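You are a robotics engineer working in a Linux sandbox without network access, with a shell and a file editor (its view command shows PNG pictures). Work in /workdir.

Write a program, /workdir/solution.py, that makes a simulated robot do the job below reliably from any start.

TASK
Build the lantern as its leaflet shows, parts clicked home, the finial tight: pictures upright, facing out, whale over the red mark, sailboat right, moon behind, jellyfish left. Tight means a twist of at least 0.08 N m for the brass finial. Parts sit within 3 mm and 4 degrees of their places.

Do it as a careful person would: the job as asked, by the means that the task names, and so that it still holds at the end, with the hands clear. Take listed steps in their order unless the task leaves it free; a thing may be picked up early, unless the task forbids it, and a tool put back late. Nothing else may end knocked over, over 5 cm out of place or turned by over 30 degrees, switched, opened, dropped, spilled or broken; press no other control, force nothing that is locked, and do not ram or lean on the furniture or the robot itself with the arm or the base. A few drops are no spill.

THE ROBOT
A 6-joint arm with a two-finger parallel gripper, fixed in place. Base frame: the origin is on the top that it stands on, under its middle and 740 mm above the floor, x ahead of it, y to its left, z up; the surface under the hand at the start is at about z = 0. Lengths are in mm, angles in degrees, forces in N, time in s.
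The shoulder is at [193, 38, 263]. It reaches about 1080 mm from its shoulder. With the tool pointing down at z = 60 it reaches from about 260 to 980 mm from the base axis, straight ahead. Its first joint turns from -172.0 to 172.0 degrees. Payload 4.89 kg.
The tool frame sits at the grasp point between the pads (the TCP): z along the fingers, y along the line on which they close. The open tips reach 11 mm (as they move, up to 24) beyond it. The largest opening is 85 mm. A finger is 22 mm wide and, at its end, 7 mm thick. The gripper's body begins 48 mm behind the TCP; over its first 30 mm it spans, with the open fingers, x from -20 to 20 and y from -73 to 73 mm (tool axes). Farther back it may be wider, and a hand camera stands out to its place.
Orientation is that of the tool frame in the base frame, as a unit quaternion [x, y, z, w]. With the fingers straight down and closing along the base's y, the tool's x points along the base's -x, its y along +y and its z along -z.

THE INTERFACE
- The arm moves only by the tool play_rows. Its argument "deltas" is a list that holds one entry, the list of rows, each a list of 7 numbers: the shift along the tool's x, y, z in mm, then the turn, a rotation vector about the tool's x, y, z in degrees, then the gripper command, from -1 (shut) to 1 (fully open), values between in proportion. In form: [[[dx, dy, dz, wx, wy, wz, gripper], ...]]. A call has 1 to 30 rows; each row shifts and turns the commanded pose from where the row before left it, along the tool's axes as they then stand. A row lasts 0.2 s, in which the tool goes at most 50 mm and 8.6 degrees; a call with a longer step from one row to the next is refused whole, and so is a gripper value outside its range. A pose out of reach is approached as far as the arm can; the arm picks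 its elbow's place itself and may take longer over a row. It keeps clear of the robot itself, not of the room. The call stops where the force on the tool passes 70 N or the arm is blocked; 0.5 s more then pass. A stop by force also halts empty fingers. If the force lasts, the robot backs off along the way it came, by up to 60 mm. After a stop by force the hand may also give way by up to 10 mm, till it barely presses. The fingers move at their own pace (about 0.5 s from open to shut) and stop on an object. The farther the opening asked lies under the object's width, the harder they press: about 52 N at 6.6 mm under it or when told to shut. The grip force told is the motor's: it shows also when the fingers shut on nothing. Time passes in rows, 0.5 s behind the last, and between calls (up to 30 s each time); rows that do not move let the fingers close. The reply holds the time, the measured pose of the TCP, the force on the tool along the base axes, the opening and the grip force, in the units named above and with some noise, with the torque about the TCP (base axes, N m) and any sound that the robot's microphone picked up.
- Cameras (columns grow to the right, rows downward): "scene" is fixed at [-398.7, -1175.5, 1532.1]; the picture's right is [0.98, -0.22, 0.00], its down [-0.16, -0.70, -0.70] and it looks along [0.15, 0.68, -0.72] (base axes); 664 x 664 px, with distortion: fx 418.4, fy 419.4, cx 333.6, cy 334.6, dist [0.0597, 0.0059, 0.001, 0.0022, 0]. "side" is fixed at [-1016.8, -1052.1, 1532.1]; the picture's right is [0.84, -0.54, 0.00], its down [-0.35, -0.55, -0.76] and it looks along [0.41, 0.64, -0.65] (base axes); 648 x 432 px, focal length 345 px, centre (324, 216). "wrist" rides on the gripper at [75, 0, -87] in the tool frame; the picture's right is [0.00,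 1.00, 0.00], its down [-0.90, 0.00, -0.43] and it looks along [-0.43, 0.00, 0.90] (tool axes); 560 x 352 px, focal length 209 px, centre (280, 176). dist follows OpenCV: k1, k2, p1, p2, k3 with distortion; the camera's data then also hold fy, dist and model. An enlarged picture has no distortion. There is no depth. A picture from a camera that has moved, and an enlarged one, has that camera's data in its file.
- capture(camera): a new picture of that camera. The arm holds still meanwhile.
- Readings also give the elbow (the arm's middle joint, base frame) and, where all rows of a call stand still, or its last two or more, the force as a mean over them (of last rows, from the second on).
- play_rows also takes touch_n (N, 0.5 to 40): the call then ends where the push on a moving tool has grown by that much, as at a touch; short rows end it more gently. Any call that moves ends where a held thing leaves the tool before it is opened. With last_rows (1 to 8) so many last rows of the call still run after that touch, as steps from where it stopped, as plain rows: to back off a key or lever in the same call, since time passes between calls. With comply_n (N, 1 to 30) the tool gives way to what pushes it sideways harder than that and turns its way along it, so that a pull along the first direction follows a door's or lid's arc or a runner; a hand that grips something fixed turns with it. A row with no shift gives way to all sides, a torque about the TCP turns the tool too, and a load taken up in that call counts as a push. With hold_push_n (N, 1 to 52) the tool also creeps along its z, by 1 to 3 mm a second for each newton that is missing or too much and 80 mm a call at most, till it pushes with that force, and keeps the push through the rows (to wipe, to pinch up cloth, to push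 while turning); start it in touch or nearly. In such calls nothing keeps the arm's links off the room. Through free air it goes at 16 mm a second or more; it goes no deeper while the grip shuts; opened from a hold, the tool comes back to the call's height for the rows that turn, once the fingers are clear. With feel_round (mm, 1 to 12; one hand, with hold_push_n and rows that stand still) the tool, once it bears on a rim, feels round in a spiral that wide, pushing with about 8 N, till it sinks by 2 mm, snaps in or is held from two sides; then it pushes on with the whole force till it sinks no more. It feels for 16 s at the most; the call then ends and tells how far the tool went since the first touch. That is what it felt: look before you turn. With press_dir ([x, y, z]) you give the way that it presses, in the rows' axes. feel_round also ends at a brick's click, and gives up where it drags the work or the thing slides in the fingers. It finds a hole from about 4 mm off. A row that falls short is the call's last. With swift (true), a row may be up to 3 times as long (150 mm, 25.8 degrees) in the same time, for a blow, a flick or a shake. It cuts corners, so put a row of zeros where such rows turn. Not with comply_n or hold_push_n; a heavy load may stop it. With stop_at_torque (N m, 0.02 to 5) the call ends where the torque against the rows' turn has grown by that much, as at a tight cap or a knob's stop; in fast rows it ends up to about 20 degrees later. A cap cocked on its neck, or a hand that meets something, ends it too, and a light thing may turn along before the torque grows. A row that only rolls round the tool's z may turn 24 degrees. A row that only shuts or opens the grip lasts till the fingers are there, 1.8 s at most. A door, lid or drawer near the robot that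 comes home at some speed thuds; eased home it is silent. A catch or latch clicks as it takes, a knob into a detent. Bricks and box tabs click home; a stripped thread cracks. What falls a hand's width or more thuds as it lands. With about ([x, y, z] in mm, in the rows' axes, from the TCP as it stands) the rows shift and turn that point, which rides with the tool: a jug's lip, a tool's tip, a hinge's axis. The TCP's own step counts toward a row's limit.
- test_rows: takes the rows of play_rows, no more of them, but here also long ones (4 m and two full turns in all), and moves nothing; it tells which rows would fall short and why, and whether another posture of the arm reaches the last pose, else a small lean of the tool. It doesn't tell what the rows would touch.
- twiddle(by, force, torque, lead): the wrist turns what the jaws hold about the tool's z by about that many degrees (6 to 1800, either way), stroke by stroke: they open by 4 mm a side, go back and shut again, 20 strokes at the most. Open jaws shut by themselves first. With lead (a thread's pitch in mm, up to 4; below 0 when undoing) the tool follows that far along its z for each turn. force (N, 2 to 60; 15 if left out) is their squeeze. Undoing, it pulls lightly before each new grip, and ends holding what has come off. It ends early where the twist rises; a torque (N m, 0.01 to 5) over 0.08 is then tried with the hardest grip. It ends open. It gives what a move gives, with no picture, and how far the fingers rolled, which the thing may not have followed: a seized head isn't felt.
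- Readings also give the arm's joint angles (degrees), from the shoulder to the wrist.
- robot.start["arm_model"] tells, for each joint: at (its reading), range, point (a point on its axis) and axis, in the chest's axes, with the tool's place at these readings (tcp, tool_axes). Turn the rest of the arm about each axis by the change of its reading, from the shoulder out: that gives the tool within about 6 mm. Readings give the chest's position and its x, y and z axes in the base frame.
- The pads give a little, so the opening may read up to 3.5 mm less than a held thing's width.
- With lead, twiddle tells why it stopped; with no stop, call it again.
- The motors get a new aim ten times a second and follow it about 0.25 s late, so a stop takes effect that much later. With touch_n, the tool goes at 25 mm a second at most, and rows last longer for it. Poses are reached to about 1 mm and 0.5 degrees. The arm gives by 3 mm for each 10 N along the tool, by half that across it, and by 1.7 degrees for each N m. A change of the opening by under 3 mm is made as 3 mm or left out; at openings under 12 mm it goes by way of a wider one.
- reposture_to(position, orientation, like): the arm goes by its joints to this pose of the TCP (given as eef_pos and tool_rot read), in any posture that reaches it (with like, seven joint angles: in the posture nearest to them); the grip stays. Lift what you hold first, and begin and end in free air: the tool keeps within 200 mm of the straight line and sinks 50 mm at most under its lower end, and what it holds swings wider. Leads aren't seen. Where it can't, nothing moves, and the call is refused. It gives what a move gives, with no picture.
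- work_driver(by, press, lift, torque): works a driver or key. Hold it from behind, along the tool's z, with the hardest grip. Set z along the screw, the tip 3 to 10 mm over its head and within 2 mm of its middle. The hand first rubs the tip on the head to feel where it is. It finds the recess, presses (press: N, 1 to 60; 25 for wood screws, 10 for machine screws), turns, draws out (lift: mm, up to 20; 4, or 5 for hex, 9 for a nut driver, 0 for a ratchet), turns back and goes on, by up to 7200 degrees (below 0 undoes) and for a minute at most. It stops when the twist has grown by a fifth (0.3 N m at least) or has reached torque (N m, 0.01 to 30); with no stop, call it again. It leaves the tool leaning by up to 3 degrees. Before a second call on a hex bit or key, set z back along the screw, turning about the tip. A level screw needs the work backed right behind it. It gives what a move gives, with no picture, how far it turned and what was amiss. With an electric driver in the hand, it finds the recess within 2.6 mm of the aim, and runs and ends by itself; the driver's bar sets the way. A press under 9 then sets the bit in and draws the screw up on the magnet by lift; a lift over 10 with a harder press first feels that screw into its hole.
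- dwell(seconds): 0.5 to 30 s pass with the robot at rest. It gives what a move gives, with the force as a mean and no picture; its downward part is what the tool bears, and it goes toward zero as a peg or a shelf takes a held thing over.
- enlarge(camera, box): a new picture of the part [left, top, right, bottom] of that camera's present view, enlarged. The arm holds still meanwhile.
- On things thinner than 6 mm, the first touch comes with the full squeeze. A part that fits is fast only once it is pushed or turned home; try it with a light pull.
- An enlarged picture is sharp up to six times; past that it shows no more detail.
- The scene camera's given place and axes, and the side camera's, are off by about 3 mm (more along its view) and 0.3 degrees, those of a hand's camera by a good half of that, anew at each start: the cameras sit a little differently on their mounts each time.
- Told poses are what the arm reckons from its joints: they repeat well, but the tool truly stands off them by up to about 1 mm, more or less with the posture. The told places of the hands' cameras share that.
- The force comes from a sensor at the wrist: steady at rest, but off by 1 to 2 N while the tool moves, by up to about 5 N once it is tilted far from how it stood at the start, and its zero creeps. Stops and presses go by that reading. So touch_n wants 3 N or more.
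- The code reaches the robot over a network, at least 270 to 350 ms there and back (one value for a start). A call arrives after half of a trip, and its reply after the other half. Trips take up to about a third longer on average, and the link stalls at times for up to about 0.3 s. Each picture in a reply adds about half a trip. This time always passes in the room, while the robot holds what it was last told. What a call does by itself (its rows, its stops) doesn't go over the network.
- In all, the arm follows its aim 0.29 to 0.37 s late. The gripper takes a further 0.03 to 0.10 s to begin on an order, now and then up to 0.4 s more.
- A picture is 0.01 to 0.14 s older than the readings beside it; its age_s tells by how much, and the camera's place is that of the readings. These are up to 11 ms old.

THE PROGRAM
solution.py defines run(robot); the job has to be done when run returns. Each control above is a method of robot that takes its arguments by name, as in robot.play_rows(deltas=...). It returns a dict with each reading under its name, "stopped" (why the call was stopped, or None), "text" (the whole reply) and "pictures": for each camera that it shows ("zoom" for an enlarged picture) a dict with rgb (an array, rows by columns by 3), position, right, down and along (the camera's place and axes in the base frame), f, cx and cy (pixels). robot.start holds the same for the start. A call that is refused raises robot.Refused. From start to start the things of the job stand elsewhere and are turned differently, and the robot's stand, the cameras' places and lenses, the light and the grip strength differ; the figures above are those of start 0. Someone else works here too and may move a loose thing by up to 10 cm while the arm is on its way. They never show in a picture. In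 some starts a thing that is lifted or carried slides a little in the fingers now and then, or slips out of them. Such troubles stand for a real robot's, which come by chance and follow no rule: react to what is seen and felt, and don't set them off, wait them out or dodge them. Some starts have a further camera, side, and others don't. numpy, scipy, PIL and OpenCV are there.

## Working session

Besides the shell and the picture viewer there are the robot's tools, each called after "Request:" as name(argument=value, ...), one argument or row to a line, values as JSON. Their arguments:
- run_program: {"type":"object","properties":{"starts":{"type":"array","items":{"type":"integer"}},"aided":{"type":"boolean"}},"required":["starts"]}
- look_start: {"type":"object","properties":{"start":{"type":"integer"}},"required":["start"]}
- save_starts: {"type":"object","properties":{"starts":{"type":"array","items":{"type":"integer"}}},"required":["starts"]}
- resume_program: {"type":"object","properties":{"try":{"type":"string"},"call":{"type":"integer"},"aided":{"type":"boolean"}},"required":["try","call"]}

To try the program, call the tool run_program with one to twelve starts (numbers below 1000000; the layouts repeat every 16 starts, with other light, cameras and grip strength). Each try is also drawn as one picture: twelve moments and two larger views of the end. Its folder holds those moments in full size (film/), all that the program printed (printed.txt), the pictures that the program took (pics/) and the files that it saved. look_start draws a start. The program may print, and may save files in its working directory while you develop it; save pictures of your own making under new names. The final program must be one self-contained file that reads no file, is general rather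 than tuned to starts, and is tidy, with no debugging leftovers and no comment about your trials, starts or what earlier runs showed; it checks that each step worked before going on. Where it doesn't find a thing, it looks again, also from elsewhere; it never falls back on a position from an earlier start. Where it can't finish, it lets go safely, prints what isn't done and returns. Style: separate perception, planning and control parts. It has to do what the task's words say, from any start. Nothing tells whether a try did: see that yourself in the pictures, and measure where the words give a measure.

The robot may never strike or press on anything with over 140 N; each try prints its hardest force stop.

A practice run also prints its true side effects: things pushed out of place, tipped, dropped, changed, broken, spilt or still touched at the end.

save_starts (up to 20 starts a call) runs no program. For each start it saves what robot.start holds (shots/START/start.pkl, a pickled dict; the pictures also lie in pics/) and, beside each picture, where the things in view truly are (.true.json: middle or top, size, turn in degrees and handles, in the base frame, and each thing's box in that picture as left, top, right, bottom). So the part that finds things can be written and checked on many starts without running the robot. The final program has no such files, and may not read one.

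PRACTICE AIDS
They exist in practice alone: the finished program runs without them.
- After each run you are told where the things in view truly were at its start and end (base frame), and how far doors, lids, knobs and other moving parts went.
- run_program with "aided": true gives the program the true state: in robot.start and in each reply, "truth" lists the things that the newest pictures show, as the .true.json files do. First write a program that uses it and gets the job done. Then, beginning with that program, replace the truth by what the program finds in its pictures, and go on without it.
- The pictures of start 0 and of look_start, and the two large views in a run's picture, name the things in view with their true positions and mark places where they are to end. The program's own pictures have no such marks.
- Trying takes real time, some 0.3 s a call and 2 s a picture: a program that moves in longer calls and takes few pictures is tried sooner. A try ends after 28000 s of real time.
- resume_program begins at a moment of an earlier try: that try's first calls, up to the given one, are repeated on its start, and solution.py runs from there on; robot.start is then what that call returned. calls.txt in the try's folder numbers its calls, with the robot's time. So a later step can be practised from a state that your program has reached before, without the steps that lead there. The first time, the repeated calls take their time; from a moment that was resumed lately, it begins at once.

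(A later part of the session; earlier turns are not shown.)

```bash
cd /workdir; ls; ls dev dev/src; wc -l dev/src/*.py; cmp solution.py dev/final_v1.py && echo same; awk 'length>120 {print FILENAME": "FNR}' dev/src/*.py; ls runs | tail -20
```

```text
dev
pics
runs
shots
solution.py
start0
dev:
build.py
ev.sh
final_v1.py
lib0.py
mkresume.py
mkresume2.py
mont.py
off.py
shim.py
src
src_v1
src_v2
src_v3mid
src_v4
src_v5
src_v6
sub.py
t1.py
t10.py
t11.py
t12.py
t13.py
t14.py
t15.py
t16.py
t17.py
t18.py
t19.py
t2.py
t20.py
t21.py
t22.py
t23.py
t24.py
t25.py
t26.py
t27.py
t28.py
t29.py
t3.py
t30.py
t31.py
t32.py
t4.py
t5.py
t6.py
t7.py
t8.py
t9.py
t9b.py
tools.py
world.py
x_drop.py
x_move.py
x_reach.py
x_resume.py

dev/src:
a_geometry.py
b_models.py
c_perception.py
d_search.py
e_pictures.py
f_planning.py
g_control.py
h_job.py
   104 dev/src/a_geometry.py
   298 dev/src/b_models.py
   168 dev/src/c_perception.py
   295 dev/src/d_search.py
    82 dev/src/e_pictures.py
   388 dev/src/f_planning.py
   153 dev/src/g_control.py
   659 dev/src/h_job.py
  2147 total
same
dev/src/h_job.py: 127
dev/src/h_job.py: 191
dev/src/h_job.py: 417
dev/src/h_job.py: 623
022_start108
022_start109
022_start110
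022_start111
022_start112
023_start109
024_start109
025_start200
025_start201
025_start202
025_start203
025_start204
025_start205
025_start206
025_start207
025_start208
025_start209
026_start204
028_start204
029_start204
```

```bash
cd /workdir/dev; diff -r src_v6 src
```

```text
diff -r src_v6/d_search.py src/d_search.py
3c3
< FAIR, LIKELY, SURE = 0.42, 0.52, 0.68       # shares of a model's edges that the pictures have to confirm
---
> FAIR, LIKELY, SURE, STRIKING = 0.42, 0.52, 0.68, 0.82     # shares of a model's edges that the pictures have to confirm
diff -r src_v6/f_planning.py src/f_planning.py
135c135
<                 options.append((hidden.mean() + distance / 1500, aside, tool))
---
>                 options.append((hidden.mean() + distance / 1500 + min(strain(tool), 60) / 100, aside, tool))
153c153
<         self.cell = 2 * face[0] / 5
---
>         self.cell, self.thin = 2 * face[0] / 5, face[0] < 2
162c162
<         """How much of a face the pad covers."""
---
>         """How much of a face the pad covers. A thin face counts only if the pad reaches across it."""
165c165,166
<         return self.cell * np.sum((np.abs(x) < 11) & (z < tip) & (z > tip - 36))
---
>         covered = ((np.abs(x) < 11) & (z < tip) & (z > tip - 36)).reshape(5, -1)
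>         return 0.0 if self.thin and covered.any(1).sum() < 4 else self.cell * covered.sum()
diff -r src_v6/g_control.py src/g_control.py
24a25
>         self.squeezing = reply["gripper_force"] > 3
29c30,31
<         if self.load is not None and ("left the tool" in self.stopped or self.opening < 0.5 * self.width):
---
>         empty = "left the tool" in self.stopped or self.opening < 0.5 * self.width or not self.squeezing
>         if self.load is not None and empty:
diff -r src_v6/h_job.py src/h_job.py
216,217c216,220
<         """Yields names and poses under which the part may be found: the last known first, then those of a search."""
<         near, tried = self.lost_at.get(step.name), []
---
>         """Yields names and poses under which the part may be found, each with the agreement that would confirm it.
> 
>         The last known pose comes first, then those of a search.
>         """
>         near, tried, sure = self.lost_at.get(step.name), [], SURE if step.shape is PANEL else LIKELY
220c223
<             yield step.name, self.parts[step.name]
---
>             yield step.name, self.parts[step.name], sure
222c225
<             yield from [(name, part) for name, part in self.parts.items() if name.startswith("panel")]
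---
>             yield from [(name, part, sure) for name, part in self.parts.items() if name.startswith("panel")]
234c237
<                         yield step.name, part
---
>                         yield step.name, part, LIKELY if score > STRIKING else sure
245,246c248,249
<         doubtful, sure = [], SURE if step.shape is PANEL else LIKELY
<         for name, guess, needed in itertools.chain(((*pair, sure) for pair in self.guesses(step)), second_choices()):
---
>         doubtful = []
>         for name, guess, needed in itertools.chain(self.guesses(step), second_choices()):
383a387,389
>         farther = fit(transfer.part, [view], (1.5, 1.5, 0.3, 0.02, 0.02, 0.3), 3.5, known)
>         if agreement(farther, [view], known) > max(LIKELY, agreement(part, [view], known) + 0.2):
>             part = farther
389c395,396
<         goal = part.T @ transfer.grip
---
>         by_edges = transfer.width == PANEL_WIDTH     # then gently, and with the tips bearing on the ground
>         goal = stood_off(part.T @ transfer.grip, -1.0 * by_edges)
393,394c400,401
<             hand.grip(transfer.width - 3 if transfer.width == PANEL_WIDTH else 0)
<         if short >= 2.5 or not -2.7 < hand.opening - transfer.width < 2.5:
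---
>             hand.grip(transfer.width - 3 if by_edges else 0)
>         if short >= 2.5 or not hand.squeezing or not -2.7 < hand.opening - transfer.width < 2.5:
```

```bash
cd /workdir/dev; cat src/h_job.py
```

```text
class Step:
    """A part's place on its support, how deep it goes in from the first touch, and whether it clicks."""

    def __init__(self, name, shape, support, seat, entry, clicks=False):
        self.name, self.shape, self.support = name, shape, support
        self.seat, self.entry, self.clicks = seat, entry, clicks


STEPS = [Step("LED puck", PUCK, "base", pose((0, 0, SOCKET_FLOOR)), 10, True)]
STEPS += [Step(f"post {k + 1}", POST, "base", pose((*at, SOCKET_FLOOR)), 10, True) for k, at in enumerate(four(PITCH))]
STEPS += [Step(picture + " panel", PANEL, "base", upright(turn(Z, yaw) @ (PITCH, 0, BASE_HEIGHT), yaw),
               SOCKET_FLOOR + POST_LENGTH - BASE_HEIGHT)
          for picture, yaw in (("whale", 180), ("sailboat", -90), ("moon", 0), ("jellyfish", 90))]
STEPS += [Step("top frame", FRAME, "base", pose((0, 0, SOCKET_FLOOR + POST_SHOULDER)), 7),
          Step("roof", ROOF, "top frame", pose((0, 0, FRAME_HEIGHT - ROOF_SPIGOT)), ROOF_SPIGOT, True),
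          Step("finial", FINIAL, "roof", pose((0, 0, ROOF_BOSS)), ROOF_HEIGHT - ROOF_BOSS)]

HOLDERS = {POST: (POST_HOLES, 9), PANEL: (PANEL_SLOTS, 15), FRAME: ([FRAME_REST], 0)}   # places and depth
OVERVIEWS = [[(-40, 0), (-40, 170), (-20, -260)], [(110, -250), (110, -20), (110, 210)],
             [(-120, 130), (-120, -90), (-110, -310)]]      # sets of places for the hand over the jig
OFFSETS = [(0, 0), (0, 0)] + [(r * x, r * y) for r in (1.1, 2.2) for x, y in sides(1) + four(0.8)]
RISES = (35, 45)        # how far above its seat a panel that is held by its edges is let go
TIGHT = 0.125           # N m
THREAD_PITCH = 1.0


def around(things, margin):
    """Points that frame the things in a picture."""
    corners = np.vstack([apply(thing.T, thing.shape.corners) for thing in things])
    return np.vstack([corners + margin * side * axis for axis in (X, Y) for side in (1, -1)])


class Scene:
    """Knows where the things are, takes the hand about among them and looks for them."""

    def __init__(self, hand):
        self.hand = hand
        self.parts = {}         # where each thing was last seen; a held or lost one is left out
        self.lost_at = {}       # where a part left the fingers
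        self.read = set()       # the panels whose pose is known from their picture
        self.doubted = []       # the finds that were taken for want of a better one
        self.built = []         # the parts that are in the lantern

    @property
    def jig(self):
        return self.parts["jig"]

    def known(self, *but):
        return [part for name, part in self.parts.items() if name not in but]

    def relief(self, *but):
        return Relief(self.known(*but), self.jig.middle)

    def seat_of(self, step):
        return Thing(step.shape, self.parts[step.support].T @ step.seat)

    def over_lantern(self, part):
        return np.linalg.norm((part.middle - self.parts["base"].middle)[:2]) < 60

    def vacant(self, places, *but):
        return [place for place in places if all(other.shape is not place.shape or other.error(place)[0] > 25
                                                 for other in self.known(*but))]

    def holders(self, shape, *but):
        """The jig's free places for this kind of part."""
        return self.vacant([Thing(shape, self.jig.T @ pose(place)) for place in HOLDERS.get(shape, [()])[0]], *but)

    def seats(self, shape, *but):
        """The lantern's free places for this kind of part."""
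        return self.vacant([self.seat_of(step) for step in STEPS if step.shape is shape], *but)

    def way_to(self, goal, opening=85):
        return route(self.hand.aim, goal, self.relief(), (self.hand.opening, opening), self.hand.load)

    def travel(self, goal, opening=None):
        hand = self.hand
        opening = hand.order if opening is None else opening
        up, across, down = self.way_to(goal, opening)
        if opening == hand.order:
            hand.move(up, across, down)
        else:
            if up[2, 3] > hand.aim[2, 3] + 1:
                hand.move(up)
            hand.order = opening
            hand.move(across, down)

    def find_base(self):
        """Looks from where the hand is, from above anything roof-coloured, then all round the robot."""
        hand, height = self.hand, 360.0
        _, _, stats, centres = cv2.connectedComponentsWithStats(colour_mask(hand.room.rgb, ROOF).astype(np.uint8))
        hints = hand.room.at_height(centres[1:][np.argsort(-stats[1:, cv2.CC_STAT_AREA])][:8], 30.0)
        bearings = [np.arctan2(y, x) for x, y, _ in hints if 300 < np.hypot(x, y) < 950][:2]
        here = np.arctan2(hand.pose[1, 3], hand.pose[0, 3])
        bearings += sorted(np.radians(np.arange(-90, 91, 22.5)), key=lambda b: abs(b - here))
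        score, base = search_base(hand.lens)
        note("find base", score, base)  # DEV
        for bearing in bearings:
            if score > 0.55:
                break
            spot = np.array([600 * np.cos(bearing), 600 * np.sin(bearing), height])
            goal = pose(spot, pointing_down(np.degrees(bearing) + 60))
            for swing_by in (0, 15, 30):
                clear = turned(hand.aim, turn(Z, -np.sign(here) * swing_by), COLUMN)
                corners = [clear, shifted(clear, (height - clear[2, 3]) * Z), goal]
                if hand.can_reach(corners):
                    hand.move(*corners)
                    score, base = search_base(hand.look())
                    break
            note("find base", score, base)  # DEV
        if score <= 0.55:
            raise Stuck("the base is nowhere to be seen")
        return base

    def measure_base(self, base):
        """Measures the base and the camera's mount from all round. Returns the base and the pictures."""
        hand, views = self.hand, []
        for round_ in range(3):
            self.parts = {"leaflet": Thing(KEEP_OUT, base.T @ BEHIND_JIG), "jig": Thing(JIG, base.T), "base": base}
            for distance, spin, aside, ahead in [(330, 0, 20, 8), (240, -90, 0, 14), (330, -180, -20, 8),
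                                                 (240, -180, 0, 14), (240, 0, 0, 14)]:
                self.travel(viewpoint(base.middle, distance - 20 * round_, yaw_of(base.T) + spin, aside, ahead), 85)
                views = views[-4:] + [hand.look(around([base], 22))]
            hand.mount, base = calibrate(base, views, hand.told_mount)
            keep("calibrate", views, base)  # DEV
            note("mount", hand.mount[:3, 3], rotvec(hand.mount[:3, :3] @ hand.told_mount[:3, :3].T), agreement(base, views))  # DEV
            if agreement(base, views) > SURE - 0.06 * round_:
                return base, views
        raise Stuck("the base could not be measured")

    def survey(self):
        """Finds the base in its jig, the leaflet and the parts."""
        base, views = self.measure_base(self.find_base())
        wide = self.overviews(0)
        jig = fit(Thing(JIG, base.T), views + wide, (2, 2, 0.01, 0.01, 0.01, 1), 2.0, [base], pivot=base.middle)
        keep("survey", wide, jig)  # DEV
        self.parts.update({"jig": jig, "base": base, "top frame": Thing(FRAME, jig.T @ pose(FRAME_REST))})
        self.parts.update({f"post {k + 1}": Thing(POST, jig.T @ pose(at)) for k, at in enumerate(POST_HOLES)})
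        self.parts.update({f"panel {k + 1}": Thing(PANEL, jig.T @ pose(at)) for k, at in enumerate(PANEL_SLOTS)})
        score, leaflet = search_leaflet(wide, self.known("leaflet"), jig)
        note("leaflet", score, leaflet)  # DEV
        if score > SURE:
            self.parts["leaflet"] = Thing(KEEP_OUT, leaflet.T)
        for name, shape in (("roof", ROOF), ("finial", FINIAL), ("LED puck", PUCK)):
            for score, part in search_table(shape, wide, self.known(), jig)[:1]:
                note("survey", name, score, part)  # DEV
                if score > 0.3:
                    self.parts[name] = part

    def overviews(self, round_, near=None):
        """Pictures of the whole work area, or of its part near a point; other ones in each round."""
        if near is None:
            places = apply(self.jig.T, np.c_[OVERVIEWS[round_ % len(OVERVIEWS)], np.zeros(3)])
        else:
            places = near + 20 * self.jig.T[:3, 0] + np.array(directions(3)) @ turn(Z, 60 * (round_ + 1)) * 85
        views = []
        for place in places:
            goal = pose((*place[:2], 250 + 10 * round_), pointing_down(easy_yaw(place, yaw_of(self.jig.T), 360)))
            goal = shifted(goal, max(0.0, headroom_lacking(goal, self.relief(), 85)) * Z)
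            if self.hand.can_reach(self.way_to(goal)):
                self.travel(goal, 85)
                views.append(self.hand.look(None if near is None else near + grid((-130, 130), (-170, 170), [0])))
        return views

    def close_views(self, name, things):
        """Two enlarged pictures of a part, from different sides."""
        part, hand = things[0], self.hand
        if part.shape is PANEL and tilt_of(part.T) % 150 < 30:
            yaws = [easy_yaw(part.middle, yaw_of(part.T) + 90, 180)]
        else:
            yaws = [yaw_of(self.jig.T) + spin for spin in (0, 90, -90, 180)]
        for first, second in stereo_views(things, self.known(name), self.relief(), yaws)[:12]:
            if np.linalg.norm(second - hand.aim) < np.linalg.norm(first - hand.aim):
                first, second = second, first
            if hand.can_reach(self.way_to(first) + route(first, second, self.relief(), (85,))):
                views = []
                for goal in (first, second):
                    self.travel(goal, 85)
                    views.append(hand.look(around(things, 14)))
                return views
        return []

    def refit(self, support, views, leeway, loose=()):
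        """Measures a support anew, with what is built on it. Returns how it has moved."""
        posts = [name for name in self.built if support == "base" and self.parts[name].shape is POST]
        group = [self.parts[name] for name in [support] + posts]
        others = self.known(support, *posts) + list(loose)
        motion = fit_together(group, views, (leeway, leeway, 0.03, 0.005, 0.005, 0.3 * leeway), 1.2, others)
        score = agreement(group[0].moved(motion), views, others + group[1:])
        note("support", support, score, group[0].moved(motion), "by", apply(motion, group[0].middle) - group[0].middle)  # DEV
        if score < 0.7 * FAIR:
            return np.eye(4)
        for name in {"base": ["base"] + self.built, "jig": []}.get(support, [support]):
            self.parts[name] = self.parts[name].moved(motion)
        return motion

    def examine(self, step, name, guess):
        """Measures a part from close by. Returns its agreement, its pose and the pictures."""
        self.parts[name] = guess
        at_lantern = self.over_lantern(guess)
        views = self.close_views(name, [guess, self.parts[step.support]] if at_lantern else [guess])
        if views and at_lantern:
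            self.refit(step.support, views, 2.0)
        del self.parts[name]
        if not views:
            return 0.0, guess, views
        places = self.holders(step.shape) + self.seats(step.shape)
        score, part = measure(guess, views, self.known(), self.relief(), places)
        note("examine", name, score, part, "guess", guess)  # DEV
        keep("examine " + name, views, part, self.known())  # DEV
        twin = any(other.shape is part.shape and other.error(part)[0] < 6 for other in self.parts.values())
        return 0.0 if twin else score, part, views

    def guesses(self, step):
        """Yields names and poses under which the part may be found, each with the agreement that would confirm it.

        The last known pose comes first, then those of a search.
        """
        near, tried, sure = self.lost_at.get(step.name), [], SURE if step.shape is PANEL else LIKELY
        if step.name in self.parts:
            near = self.parts[step.name].middle
            yield step.name, self.parts[step.name], sure
        elif step.shape is PANEL and near is None:
            yield from [(name, part, sure) for name, part in self.parts.items() if name.startswith("panel")]
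        for round_, near in enumerate(([] if near is None else [near * (1, 1, 0)] * 2) + [None] * len(OVERVIEWS)):
            views = self.overviews(round_, near)
            likely = self.holders(step.shape) + self.seats(step.shape)
            found = search_table(step.shape, views, self.known(), self.jig, likely, near) if views else []
            keep("search " + step.name, views, found[0][1] if found else None, self.known())  # DEV
            note("search", step.name, *[x for f in found[:3] for x in f])  # DEV
            chosen = []
            for score, part in found:
                if score > 0.3 and len(chosen) < 3 and all(part.error(other)[0] > 15 for other in chosen):
                    chosen.append(part)
                    if all(max(part.error(other)) > 6 for other in tried):
                        yield step.name, part, LIKELY if score > STRIKING else sure
            tried += chosen

    def locate(self, step):
        """The step's part, freshly measured, and the pictures of it. A doubtful find is the last resort."""
        def second_choices():
            for _, part in sorted(doubtful, key=lambda pair: -pair[0]):
                if sum(other.shape is part.shape and other.error(part)[0] < 10 for other in self.doubted) < 3:
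                    self.doubted.append(part)
                    yield step.name, part, FAIR

        doubtful = []
        for name, guess, needed in itertools.chain(self.guesses(step), second_choices()):
            score, part, views = self.examine(step, name, guess)
            if score > FAIR and step.shape is PANEL:
                picture, part = read_panel(part, views, self.known(), guess)
                if picture:
                    name, needed = picture + " panel", FAIR
                    self.read.add(name)
                elif part.error(guess)[1] > 45:
                    self.read.discard(name)
            if score > needed:
                self.parts[name] = part
                if name == step.name:
                    return part, views
            elif score > FAIR:
                doubtful.append((score, part))
            self.read.discard(step.name)
        raise Stuck(f"the {step.name} is nowhere to be seen")


class Builder:
    """Works through the leaflet's steps."""

    def __init__(self, robot):
        self.hand = Hand(robot)
        self.scene = Scene(self.hand)
        self.transfer = None    # the one under way
        self.moving = None      # the step whose part it moves
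        self.failed = []        # tool poses of the grips that came to nothing
        self.visited = []       # the poses from which the present part was to be taken
        self.fastened = set()

    def choose(self, transfers, relief):
        """The first of the transfers that the arm can carry out, or None. One that failed before comes last."""
< truncated lines 282-371 >
... = self.choose(Planner(other.shape, relief).transfers(other, stands), relief)
                if transfer:
                    note("make room", name, Thing(other.shape, transfer.target))  # DEV
                    self.pick(errand, transfer, views)
                    self.put_by(errand, transfer.release)
                    return
        raise Stuck(f"there is no way to get hold of the {step.name}")

    def pick(self, step, transfer, views):
        """Looks once more from just above the part, grips it and lifts it a little."""
        hand, scene, name = self.hand, self.scene, step.name
        self.transfer, self.moving, known = transfer, step, scene.known(name)
        scene.travel(stood_off(transfer.pick), transfer.opening)
        view = hand.look(around([transfer.part], 8))
        part = fit(transfer.part, views + [view], (0.7, 0.7, 0.3, 0.1, 0.1, 0.3), 1.2, known)
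        part = fit(part, [view], (0.3, 0.3, 0.05, 0.02, 0.02, 0.05), 1.2, known)
        farther = fit(transfer.part, [view], (1.5, 1.5, 0.3, 0.02, 0.02, 0.3), 3.5, known)
        if agreement(farther, [view], known) > max(LIKELY, agreement(part, [view], known) + 0.2):
            part = farther
        note("pick", name, agreement(part, [view], known), part, "tool", transfer.pick, transfer.opening)  # DEV
        keep("pick " + name, [view], part, known)  # DEV
        good, total = confirmed_edges(part, [view], known)
        if good < 0.6 * FAIR * (total - 20):
            raise Trouble(f"the {name} is no longer where it was")
        by_edges = transfer.width == PANEL_WIDTH     # then gently, and with the tips bearing on the ground
        goal = stood_off(part.T @ transfer.grip, -1.0 * by_edges)
        hand.settle(stood_off(goal, 35))
        short = hand.feel(hand.pose[:3, 2] * (inverse(hand.pose) @ goal)[2, 3], 8, 5.0)
        if short < 2.5:
            hand.grip(transfer.width - 3 if by_edges else 0)
        if short >= 2.5 or not hand.squeezing or not -2.7 < hand.opening - transfer.width < 2.5:
            hand.grip(transfer.opening)
            hand.move(stood_off(hand.aim))
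            raise Trouble(f"the fingers did not get hold of the {name}")
        planned, seen = Thing(part.shape, inverse(transfer.grip)), part.moved(inverse(hand.pose))
        hand.width, hand.load = transfer.width, planned.moved(pose((seen.middle - planned.middle) * (1, 0, 1)))
        del scene.parts[name]
        hand.move(shifted(hand.aim, 20 * (part.T[:3, 2] if tilt_of(part.T) < 20 else Z)), step=10.0)

    def take_aim(self, support):
        """Looks at the held part, which may have slid, and at the support under it."""
        hand, scene, transfer = self.hand, self.scene, self.transfer
        view = hand.look(around([hand.load.moved(hand.pose)], 10))
        downs = [-Z, hand.pose[:3, :3] @ transfer.pick[:3, :3].T @ -Z]
        downs = downs[:1 + (angle_between(*downs) > 10)]
        held = measure_held(hand.load.moved(hand.pose), view, scene.known(), downs)
        note("hold", agreement(held, [view], scene.known()), held, held.moved(inverse(hand.pose)).T[:3, 3], "prior", hand.load.T[:3, 3], rotvec(held.moved(inverse(hand.pose)).T[:3, :3] @ hand.load.T[:3, :3].T))  # DEV
        keep("hold", [view], held, scene.known())  # DEV
        hand.load = held.moved(inverse(hand.pose))
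        if support:
            wider = hand.look(around([held, Thing(held.shape, transfer.target)], 45))
            transfer.target = scene.refit(support, [view, wider], 0.7, [held]) @ transfer.target

    def height(self):
        """How far the held part is above its target."""
        return float((self.hand.pose @ self.hand.load.T - self.transfer.target)[2, 3])

    def sink(self, entry, enough, zero):
        """Feels the held part down, slowly at the mouth of its place. Returns whether it got low enough."""
        hand = self.hand
        for _ in range(6):
            if self.height() > entry - 12:
                hand.feel(-(self.height() - max(entry - 14, -5)) * Z, 4, 0.8)
            else:
                hand.feel(-(self.height() + 5) * Z, 6, 3.0)
            reached = self.height()
            note("sink", reached, hand.stopped[:20])  # DEV
            if hand.stopped and reached > enough:
                hand.press(-Z, 4 if hand.load.shape is PANEL and reached > entry - 14 else 10, zero, steps=4)
                if self.height() > max(reached - 1.2, enough):
                    return False
            elif reached < enough:
                return True
        return False

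    def lower(self, support, entry, enough):
        """Lowers the held part until it is less than enough above its target, trying about if it catches.

        Returns the force that the sensor reads with the part hanging free.
        """
        def tool_at(height, offset=(0, 0)):
            target = self.transfer.target
            return shifted(target, height * Z + target[:3, :2] @ offset) @ inverse(hand.load.T)

        hand = self.hand
        self.scene.travel(tool_at(entry + 14))
        for offset in OFFSETS if entry else OFFSETS[:1]:
            self.take_aim(support)
            hand.settle(tool_at(entry + 3, offset), hand.load.T[:3, 3])
            zero = hand.force
            note("lower", offset, apply(hand.pose, hand.load.T[:3, 3]) - self.transfer.target[:3, 3])  # DEV
            if self.sink(entry, enough, zero) or self.height() < entry - 30:
                return zero
            hand.move(shifted(hand.aim, (entry + 10 - self.height()) * Z), step=8.0)
        raise Trouble("the part would not go in")

    def release(self, name, opening, fall=0.0):
        hand = self.hand
        self.scene.parts[name] = hand.load.moved(shifted(hand.pose, -fall * Z))
        hand.let_go(opening)
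        hand.move(stood_off(hand.aim), step=15.0)

    def put_in(self, step):
        """Sets the held part into the lantern and pushes it home. A panel held by its edges slides the last way."""
        hand, clicks = self.hand, self.hand.clicks
        rise = Thing(step.shape, self.transfer.target).middle[2] - self.scene.seat_of(step).middle[2]
        zero = self.lower(step.support, step.entry - rise, step.entry - 2 if step.shape is FINIAL else 3.5)
        if step.clicks and hand.clicks == clicks:
            hand.press(-Z, 56, zero)
        elif self.height() > 1 and rise < 1 and step.shape is not FINIAL:
            hand.press(-Z, 10, zero, steps=4)
        note("put", step.name, self.height(), hand.clicks - clicks)  # DEV
        if step.clicks and hand.clicks > clicks:
            self.fastened.add(step.name)
        self.release(step.name, self.transfer.release, rise + self.height() if rise > 1 else 0.0)

    def put_by(self, step, opening):
        """Sets the held part into a holder of the jig, or down on a free spot."""
        target = Thing(step.shape, self.transfer.target)
        in_holder = any(holder.error(target)[0] < 4 for holder in self.scene.holders(step.shape))
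        self.lower("jig" if in_holder else None, HOLDERS[step.shape][1] if in_holder else 0, 5.0)
        self.release(step.name, opening)

    def show(self, step):
        """Holds a panel that lay face down up to the scene camera. Returns whether it is the right way up."""
        hand, scene, transfer = self.hand, self.scene, self.transfer
        place = scene.parts["base"].middle + 230 * Z
        target = shifted(transfer.target, place - apply(transfer.target, PANEL.middle))
        facing = swing(target[:3, 0], (hand.room.eye - place) * (1, 1, 0))
        for aside in (0, 20, -20, 40, -40):
            goal = turned(target, turn(Z, aside) @ facing, place) @ inverse(hand.load.T)
            if np.isfinite(strain(goal)) and hand.can_reach(scene.way_to(goal)):
                scene.travel(goal)
                held = hand.load.moved(hand.pose)
                flip = upright_picture(held, hand.look_from_room(held.middle), step.name.split()[0])
                if flip is not None:
                    scene.read.add(step.name)
                    transfer.turn_part(flip)
                    hand.load = Thing(PANEL, hand.load.T @ flip)
                    return tilt_of(transfer.target) < 90
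        return True

    def carry(self, step, transfer, views):
        """Carries out a transfer."""
        scene = self.scene
        note("carry", step.name, Thing(step.shape, transfer.target), "tool", transfer.place)  # DEV
        self.pick(step, transfer, views)
        standing = tilt_of(transfer.target) % 150 < 31
        if step.shape is PANEL and step.name not in scene.read and standing and not self.show(step):
            self.set_aside(step)
        elif scene.over_lantern(Thing(step.shape, transfer.target)):
            self.put_in(step)
        else:
            self.put_by(step, transfer.release)

    def press_home(self, step, part):
        """Presses on a part's top with the finger tips; on the roof, to both sides of its stud."""
        hand = self.hand
        opening, height = (11, ROOF_BOSS) if step.shape is ROOF else (0, step.shape.corners[:, 2].max())
        top = apply(part.T, (0, 0, height))
        goal = pose(top + tip_depth(opening) * Z, pointing_down(easy_yaw(top, yaw_of(part.T), 90)))
        self.scene.travel(stood_off(goal, 20), opening)
        hand.settle(stood_off(goal, 14))
        zero = hand.force
        hand.feel(-18 * Z, 5, 2.0)
        if hand.press(-Z, 62, zero):
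            self.fastened.add(step.name)
        hand.move(stood_off(goal, 30))

    def screw_on(self, step, finial):
        """Turns the finial, which sits on its stud, until two tries in a row find it tight."""
        hand, lowest = self.hand, self.scene.seat_of(step).T[2, 3]
        foot, tight = finial.T[:3, 3].copy(), 0

        def gripping(R):
            return pose(foot + (4 + tip_depth(22)) * Z, R)

        goal = gripping(pointing_down(easy_yaw(foot, yaw_of(self.scene.jig.T), 360)))
        self.scene.travel(stood_off(goal, 25), 36)
        for _ in range(10):
            hand.settle(goal)
            rolled = hand.twiddle(600, TIGHT, THREAD_PITCH)
            note("twiddle", rolled, hand.stopped)  # DEV
            tight = tight + 1 if "torque asked" in hand.stopped else 0
            if tight > 1 and rolled < 20 or hand.opening < 10:
                break
            foot[2] = max(lowest, foot[2] - THREAD_PITCH * rolled / 360)
            goal = gripping(swing(hand.pose[:3, 2], -Z) @ hand.pose[:3, :3])
        if tight > 1:
            self.fastened.add(step.name)
        hand.grip(40)
        hand.move(stood_off(hand.aim), step=15.0)

    def set_aside(self, step):
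        """Puts a held part back where it was taken, or else down on a free spot."""
        hand, scene, transfer = self.hand, self.scene, self.transfer
        hand.move(shifted(hand.aim, 15 * Z), step=8.0)
        if not scene.over_lantern(transfer.part):
            transfer.target = transfer.part.T
            try:
                return self.put_by(step, transfer.opening)
            except Trouble:
                if hand.load is None:
                    raise
        held = hand.load.moved(hand.pose)
        for spot in free_spots(step.shape, scene.relief(), scene.jig, held.middle, 1):
            below = held.middle[2] - apply(held.T, held.shape.corners)[:, 2].min()
            scene.travel(shifted(hand.pose, spot + (below + 25) * Z - held.middle))
        hand.feel(-40 * Z, 5, 3.0)
        return self.release(step.name, transfer.opening)

    def advance(self, step, pressed):
        """Looks at a part and does what it needs next. Returns whether it is in its place for good."""
        scene = self.scene
        part, views = scene.locate(step)
        seat = scene.seat_of(step)
        distance, angle = part.error(seat)
        aside = np.linalg.norm((part.middle - seat.middle)[:2])
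        note("STEP", step.name, "error", distance, angle)  # DEV
        needs_fastening = step.clicks or step.shape is FINIAL
        settled = step.name in self.fastened or not needs_fastening or len(pressed) > 1
        if distance < 2.4 and angle < 3.2 and settled:
            scene.parts[step.name] = seat if step.shape is POST else part
            return True
        if needs_fastening and aside < 3 and distance < step.entry - 2 and angle < 7 and len(pressed) < 3:
            pressed.append(distance)
            (self.screw_on if step.shape is FINIAL else self.press_home)(step, part)
            return False
        self.fastened.discard(step.name)
        pressed.clear()
        plan = self.plan(step, part)
        if plan is None:
            self.make_room(step, part)
        elif isinstance(plan, Drag):
            note("drag", step.name, plan.tool, plan.shift)  # DEV
            self.drag(step.name, plan)
        else:
            self.carry(step, plan, views)
        return False

    def install(self, step):
        """Works on one part until a look shows it in its place, fastened."""
        hand, scene, pressed = self.hand, self.scene, []
        self.failed, self.visited = [], []
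        for _ in range(24):
            self.transfer = None
            try:
                try:
                    if self.advance(step, pressed):
                        scene.built.append(step.name)
                        return
                except Trouble as trouble:
                    note("TROUBLE", step.name, type(trouble).__name__ if isinstance(trouble, Dropped) else trouble)  # DEV
                    if self.transfer:
                        self.failed.append(self.transfer.pick)
                    if hand.load is not None:
                        self.set_aside(self.moving)
                    if isinstance(trouble, Dropped):
                        raise
            except Dropped as drop:
                note("DROPPED", step.name, drop.args[0])  # DEV
                print(f"The {self.moving.name} left the fingers; looking for it.")
                scene.read.discard(self.moving.name)
                scene.lost_at[self.moving.name] = drop.args[0].middle
                hand.play(line(hand.aim, shifted(hand.aim, 70 * Z), 20.0))
        raise Stuck(f"the {step.name} could not be put in its place")

    def withdraw(self):
        """Lets go of anything still held, as low as can be, and takes the hand up and clear."""
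        hand = self.hand
        if hand.load is not None:
            hand.load = None
            hand.feel(-(hand.pose[2, 3] - 20) * Z, 5, 5.0)
            hand.grip(min(85, hand.opening + 15))
        hand.play(line(hand.aim, shifted(hand.aim, max(0.0, 340 - hand.aim[2, 3]) * Z), 25.0))
        hand.grip(85)


def run(robot):
    builder = Builder(robot)
    try:
        builder.scene.survey()
        for step in STEPS:
            builder.install(step)
        print("The lantern is built.")
    except (Trouble, Stuck, robot.Refused) as trouble:
        print(f"Stopped: {trouble}.")
        print("Not done: " + ", ".join(step.name for step in STEPS if step.name not in builder.scene.built))
    builder.withdraw()
```

```bash
cd /workdir/dev; cat src/g_control.py; cat build.py x_drop.py x_move.py ev.sh
```

```text
# ----------------------------------------------------------------------------
# Control
# ----------------------------------------------------------------------------

class Hand:
    """Moves, grips and looks. It keeps track of the pose that the arm has been told: its aim."""

    def __init__(self, robot):
        self.robot = robot
        self.order = 85.0           # the opening asked of the fingers
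        self.load = None            # the held part, in the tool frame
        self.width = 0.0            # its width between the pads
        self.clicks = 0
        self.read(robot.start)
        picture = robot.start["pictures"]["wrist"]
        self.told_mount = self.mount = inverse(self.pose) @ told_place(picture)
        self.lens = View(picture, self.pose, self.opening, self.mount)
        self.room = self.fixed_view(robot.start["pictures"]["scene"])

    def read(self, reply, aim=None):
        self.pose = pose(reply["eef_pos"], Rotation.from_quat(reply["tool_rot"]).as_matrix())
        self.force, self.opening = np.array(reply["ft_force"], float), reply["opening"]
        self.squeezing = reply["gripper_force"] > 3
        self.stopped = reply["stopped"] or ("out of reach" if "out of reach" in reply["text"] else "")
        self.aim = self.pose if aim is None or self.stopped else aim
        self.clicks += bool(re.search(r"heard:.*(snap|click)", reply["text"]))
        note_reply(self, reply)  # DEV
        empty = "left the tool" in self.stopped or self.opening < 0.5 * self.width or not self.squeezing
        if self.load is not None and empty:
            place, self.load = self.load.moved(self.pose), None
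            raise Dropped(place)

    def rows(self, poses):
        steps = [inverse(a) @ b for a, b in zip([self.aim] + poses, poses)]
        order = np.clip(self.order / 42.5 - 1, -1, 1)
        return [[float(v) for v in (*step[:3, 3], *rotvec(step[:3, :3]), order)] for step in steps]

    def play(self, poses, **options):
        """Runs through the poses. Returns whether the arm was stopped on its way."""
        for first in range(0, len(poses), 30):
            part = poses[first:first + 30]
            self.read(self.robot.play_rows(deltas=[self.rows(part)], **options), part[-1])
            if self.stopped:
                return True
        return False

    def can_reach(self, corners):
        """Asks the robot whether the straight ways through these poses are in reach."""
        legs = [line(a, b, 50.0) for a, b in zip([self.aim] + corners, corners) if np.abs(a - b).max() > 0.003]
        stride = next(n for n in itertools.count(1) if sum(-(-len(leg) // n) for leg in legs) <= 30)
        rows = self.rows([tool for leg in legs for tool in leg[::-stride][::-1]])
        try:
            return not rows or "would fall short" not in self.robot.test_rows(deltas=[rows])["text"]
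        except self.robot.Refused:
            return False

    def move(self, *corners, step=None):
        """A move through free air that ends at rest."""
        step, poses = step or (40.0 if self.load is None else 22.0), []
        for start, goal in zip((self.aim,) + corners, corners):
            if np.abs(start - goal).max() > 0.002:
                way = [start] + line(start, goal, step)
                poses += way[1:-1] + line(way[-2], goal, 0.4 * step) + [goal]
        poses += [corners[-1]] * (2 if len(poses) > 3 else 1)
        if self.play(poses):
            raise Trouble("a move fell short: " + self.stopped)
        error = self.pose[:3, 3] - self.aim[:3, 3]
        if np.linalg.norm(error) > 2.5 or angle_between(self.pose[:3, 0], self.aim[:3, 0]) > 1:
            self.aim = self.pose
        else:
            self.aim = shifted(self.aim, 0.4 * error)

    def settle(self, goal, point=(0, 0, 0)):
        """Goes to a pose nearby, and corrects a point of the tool that stays too far off sideways."""
        self.move(goal, step=10.0)
        for _ in range(3):
            error = apply(goal, point) - apply(self.pose, point)
            if np.linalg.norm(error[:2]) < 0.55:
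                break
            self.move(shifted(self.aim, 0.8 * error))

    def feel(self, by, force, step):
        """Shifts the tool until it meets something. Returns how far it stayed short."""
        goal = self.pose[:3, 3] + by
        count = int(np.ceil(np.linalg.norm(by) / step))
        self.play([shifted(self.aim, by * k / count) for k in range(1, count + 1)], touch_n=force)
        return float((goal - self.pose[:3, 3]) @ unit(by))

    def nudge(self, by):
        self.play([shifted(self.aim, by)])

    def press(self, way, limit, zero, steps=18):
        """Pushes along the way, giving way sideways, until a click or the limit. Returns whether it clicked."""
        clicks, inward = self.clicks, unit((COLUMN - self.pose[:3, 3]) * (1, 1, 0))
        for _ in range(steps):
            force = self.force - zero
            push = -force @ way
            if self.clicks > clicks or push > limit or self.stopped and push > limit - 15 > 0:
                break
            depth = np.clip(0.3 * (limit + 2 - push), 1.0, 3.0)
            self.nudge(depth * way + 0.12 * (force + push * way) + 0.15 * depth * inward * (push > 5))
        self.relax(zero)
        return self.clicks > clicks

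    def relax(self, zero):
        """Gives way until the tool hardly bears on anything."""
        for _ in range(5):
            force = self.pose[:3, :3].T @ (self.force - zero)
            if np.linalg.norm(force) < 4:
                break
            self.nudge(self.pose[:3, :3] @ (force * (0.13, 0.13, 0.27)))

    def grip(self, opening):
        self.order = opening
        self.play([self.aim])

    def let_go(self, opening):
        self.load = None
        self.grip(opening)

    def twiddle(self, by, torque, lead):
        """Turns what stands between the fingers. Returns by how much."""
        reply = self.robot.twiddle(by=by, force=15, torque=torque, lead=lead)
        self.read(reply)
        return reply.get("fingers rolled", 0.0)

    def look(self, points=None):
        """A picture of the hand camera, enlarged around the points if any are given."""
        if points is None:
            reply = self.robot.capture(camera="wrist")
            picture = reply["pictures"]["wrist"]
        else:
            full = self.lens.size
            uv = np.clip(self.lens.project(apply(self.lens.tool @ inverse(self.pose), points)), 0, full)
            size = full * np.clip(np.max(np.ptp(uv, axis=0) / full), 0.17, 1.0)
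            corner = np.clip((uv.min(0) + uv.max(0) - size) / 2, 0, full - size)
            reply = self.robot.enlarge(camera="wrist", box=[int(round(v)) for v in (*corner, *(corner + size))])
            picture = reply["pictures"]["zoom"]
        note_picture(self, reply, picture)  # DEV
        self.pose = pose(self.pose[:3, 3], told_place(picture)[:3, :3] @ self.told_mount[:3, :3].T)
        return View(picture, self.pose, self.opening, self.mount)

    def fixed_view(self, picture):
        return View(picture, self.pose, self.opening, inverse(self.pose) @ told_place(picture))

    def look_from_room(self, point):
        """A picture of the scene camera, enlarged around the point."""
        size = self.room.size / 6
        corner = np.clip(self.room.project(point) - size / 2, 0, self.room.size - size)
        reply = self.robot.enlarge(camera="scene", box=[int(round(v)) for v in (*corner, *(corner + size))])
        return self.fixed_view(reply["pictures"]["zoom"])
import glob,sys,re
src=''.join(open(f).read() for f in sorted(glob.glob('/workdir/dev/src/[a-z]_*.py')))
mode=sys.argv[1]
if mode=='final':
    src=''.join(l for l in src.splitlines(True) if not l.rstrip().endswith('# DEV'))
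else:
    src+=open('/workdir/dev/shim.py').read()
    for extra in sys.argv[2:]: src+='\n'+open(extra).read()
compile(src,'solution.py','exec')
open('/workdir/solution.py','w').write(src)
print(mode,len(src.splitlines()),'lines')
# development only: lets parts fall at a random moment of their carry
_DROP = dict(rng=None, todo={}, left=None)
_CHANCE = {PUCK: 0.4, POST: 0.2, PANEL: 0.35, FRAME: 0.7, ROOF: 0.7, FINIAL: 0.9}
_pick0, _play0, _lower0 = Builder.pick, Hand.play, Builder.lower
def _pick(self, step, transfer, views):
    d = _DROP; name = step.name
    if d['rng'] is None:
        d['rng'] = np.random.default_rng(int(self.hand.lens.rgb.sum()) + SEED)
    _pick0(self, step, transfer, views)
    if name not in d['todo'] and self.scene.over_lantern(Thing(transfer.part.shape, transfer.target)):
        d['todo'][name] = d['rng'].random() < _CHANCE[transfer.part.shape]
        if d['todo'][name]: d['left'] = d['rng'].uniform(0.1, 0.85)
def _play(self, poses, **options):
    d = _DROP
    if d['left'] is None or self.load is None or len(poses) < 6:
        return _play0(self, poses, **options)
    n = max(1, int(d['left'] * (len(poses) - 3))); d['left'] = None
    if n > 26: _play0(self, poses[:n - 20]); poses = poses[n - 20:]; n = 20
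    part = poses[:n + 3]; rows = self.rows(part)
    for r in rows[n:]: r[6] = float(np.clip((self.width + 16) / 42.5 - 1, -1, 1))
    place, self.load = self.load, None
    self.order = min(85, self.width + 16)
    note('INJECTED DROP at', part[n])
    self.read(self.robot.play_rows(deltas=[rows]), part[-1])
    raise Dropped(place.moved(self.pose))
Builder.pick, Hand.play = _pick, _play
SEED = 0
# development only: the loose parts are believed to be elsewhere, as if someone had moved them
_survey0 = Scene.survey
def _survey(self):
    _survey0(self)
    rng = np.random.default_rng(int(self.hand.lens.rgb.sum()) + 5)
    for name in ('roof', 'finial', 'LED puck'):
        if name in self.parts and rng.random() < 0.6:
            a, r = rng.uniform(0, 6.28), rng.uniform(15, 100)
            part = self.parts[name]
            self.parts[name] = Thing(part.shape, shifted(turned(part.T, turn(Z, rng.uniform(-30, 30)), part.middle), (r * np.cos(a), r * np.sin(a), 0)))
            note('INJECTED MOVE', name, part, self.parts[name])
Scene.survey = _survey
#!/bin/bash
# ev.sh run-prefix : the eventful lines of the logs
for d in /workdir/runs/$1*; do echo "== $(basename $d): $(tail -2 $d/printed.txt | tr '\n' ' ' | cut -c1-150)"; grep -v '^      \.' $d/log.txt | awk '/^carry/{c[$2" "($3~/^\[/?"":$3)]++} /INJECTED DROP/{inj++} /^DROPPED/{dr++} /^TROUBLE/&&!/Dropped/{print "   "substr($0,1,140)} /^drag|^make room/{print "   "substr($0,1,100)} /^search/{s++} /^examine/{v=($3~/^[0-9]\.[0-9]/)?$3:$4; if(v<0.55) print "   "substr($0,1,130)} END{o=""; for(k in c) if(c[k]>1) o=o" "k":"c[k]; print "   drops",dr+0,"injected",inj+0,"searches",s+0,"| carries"o}'; done
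```

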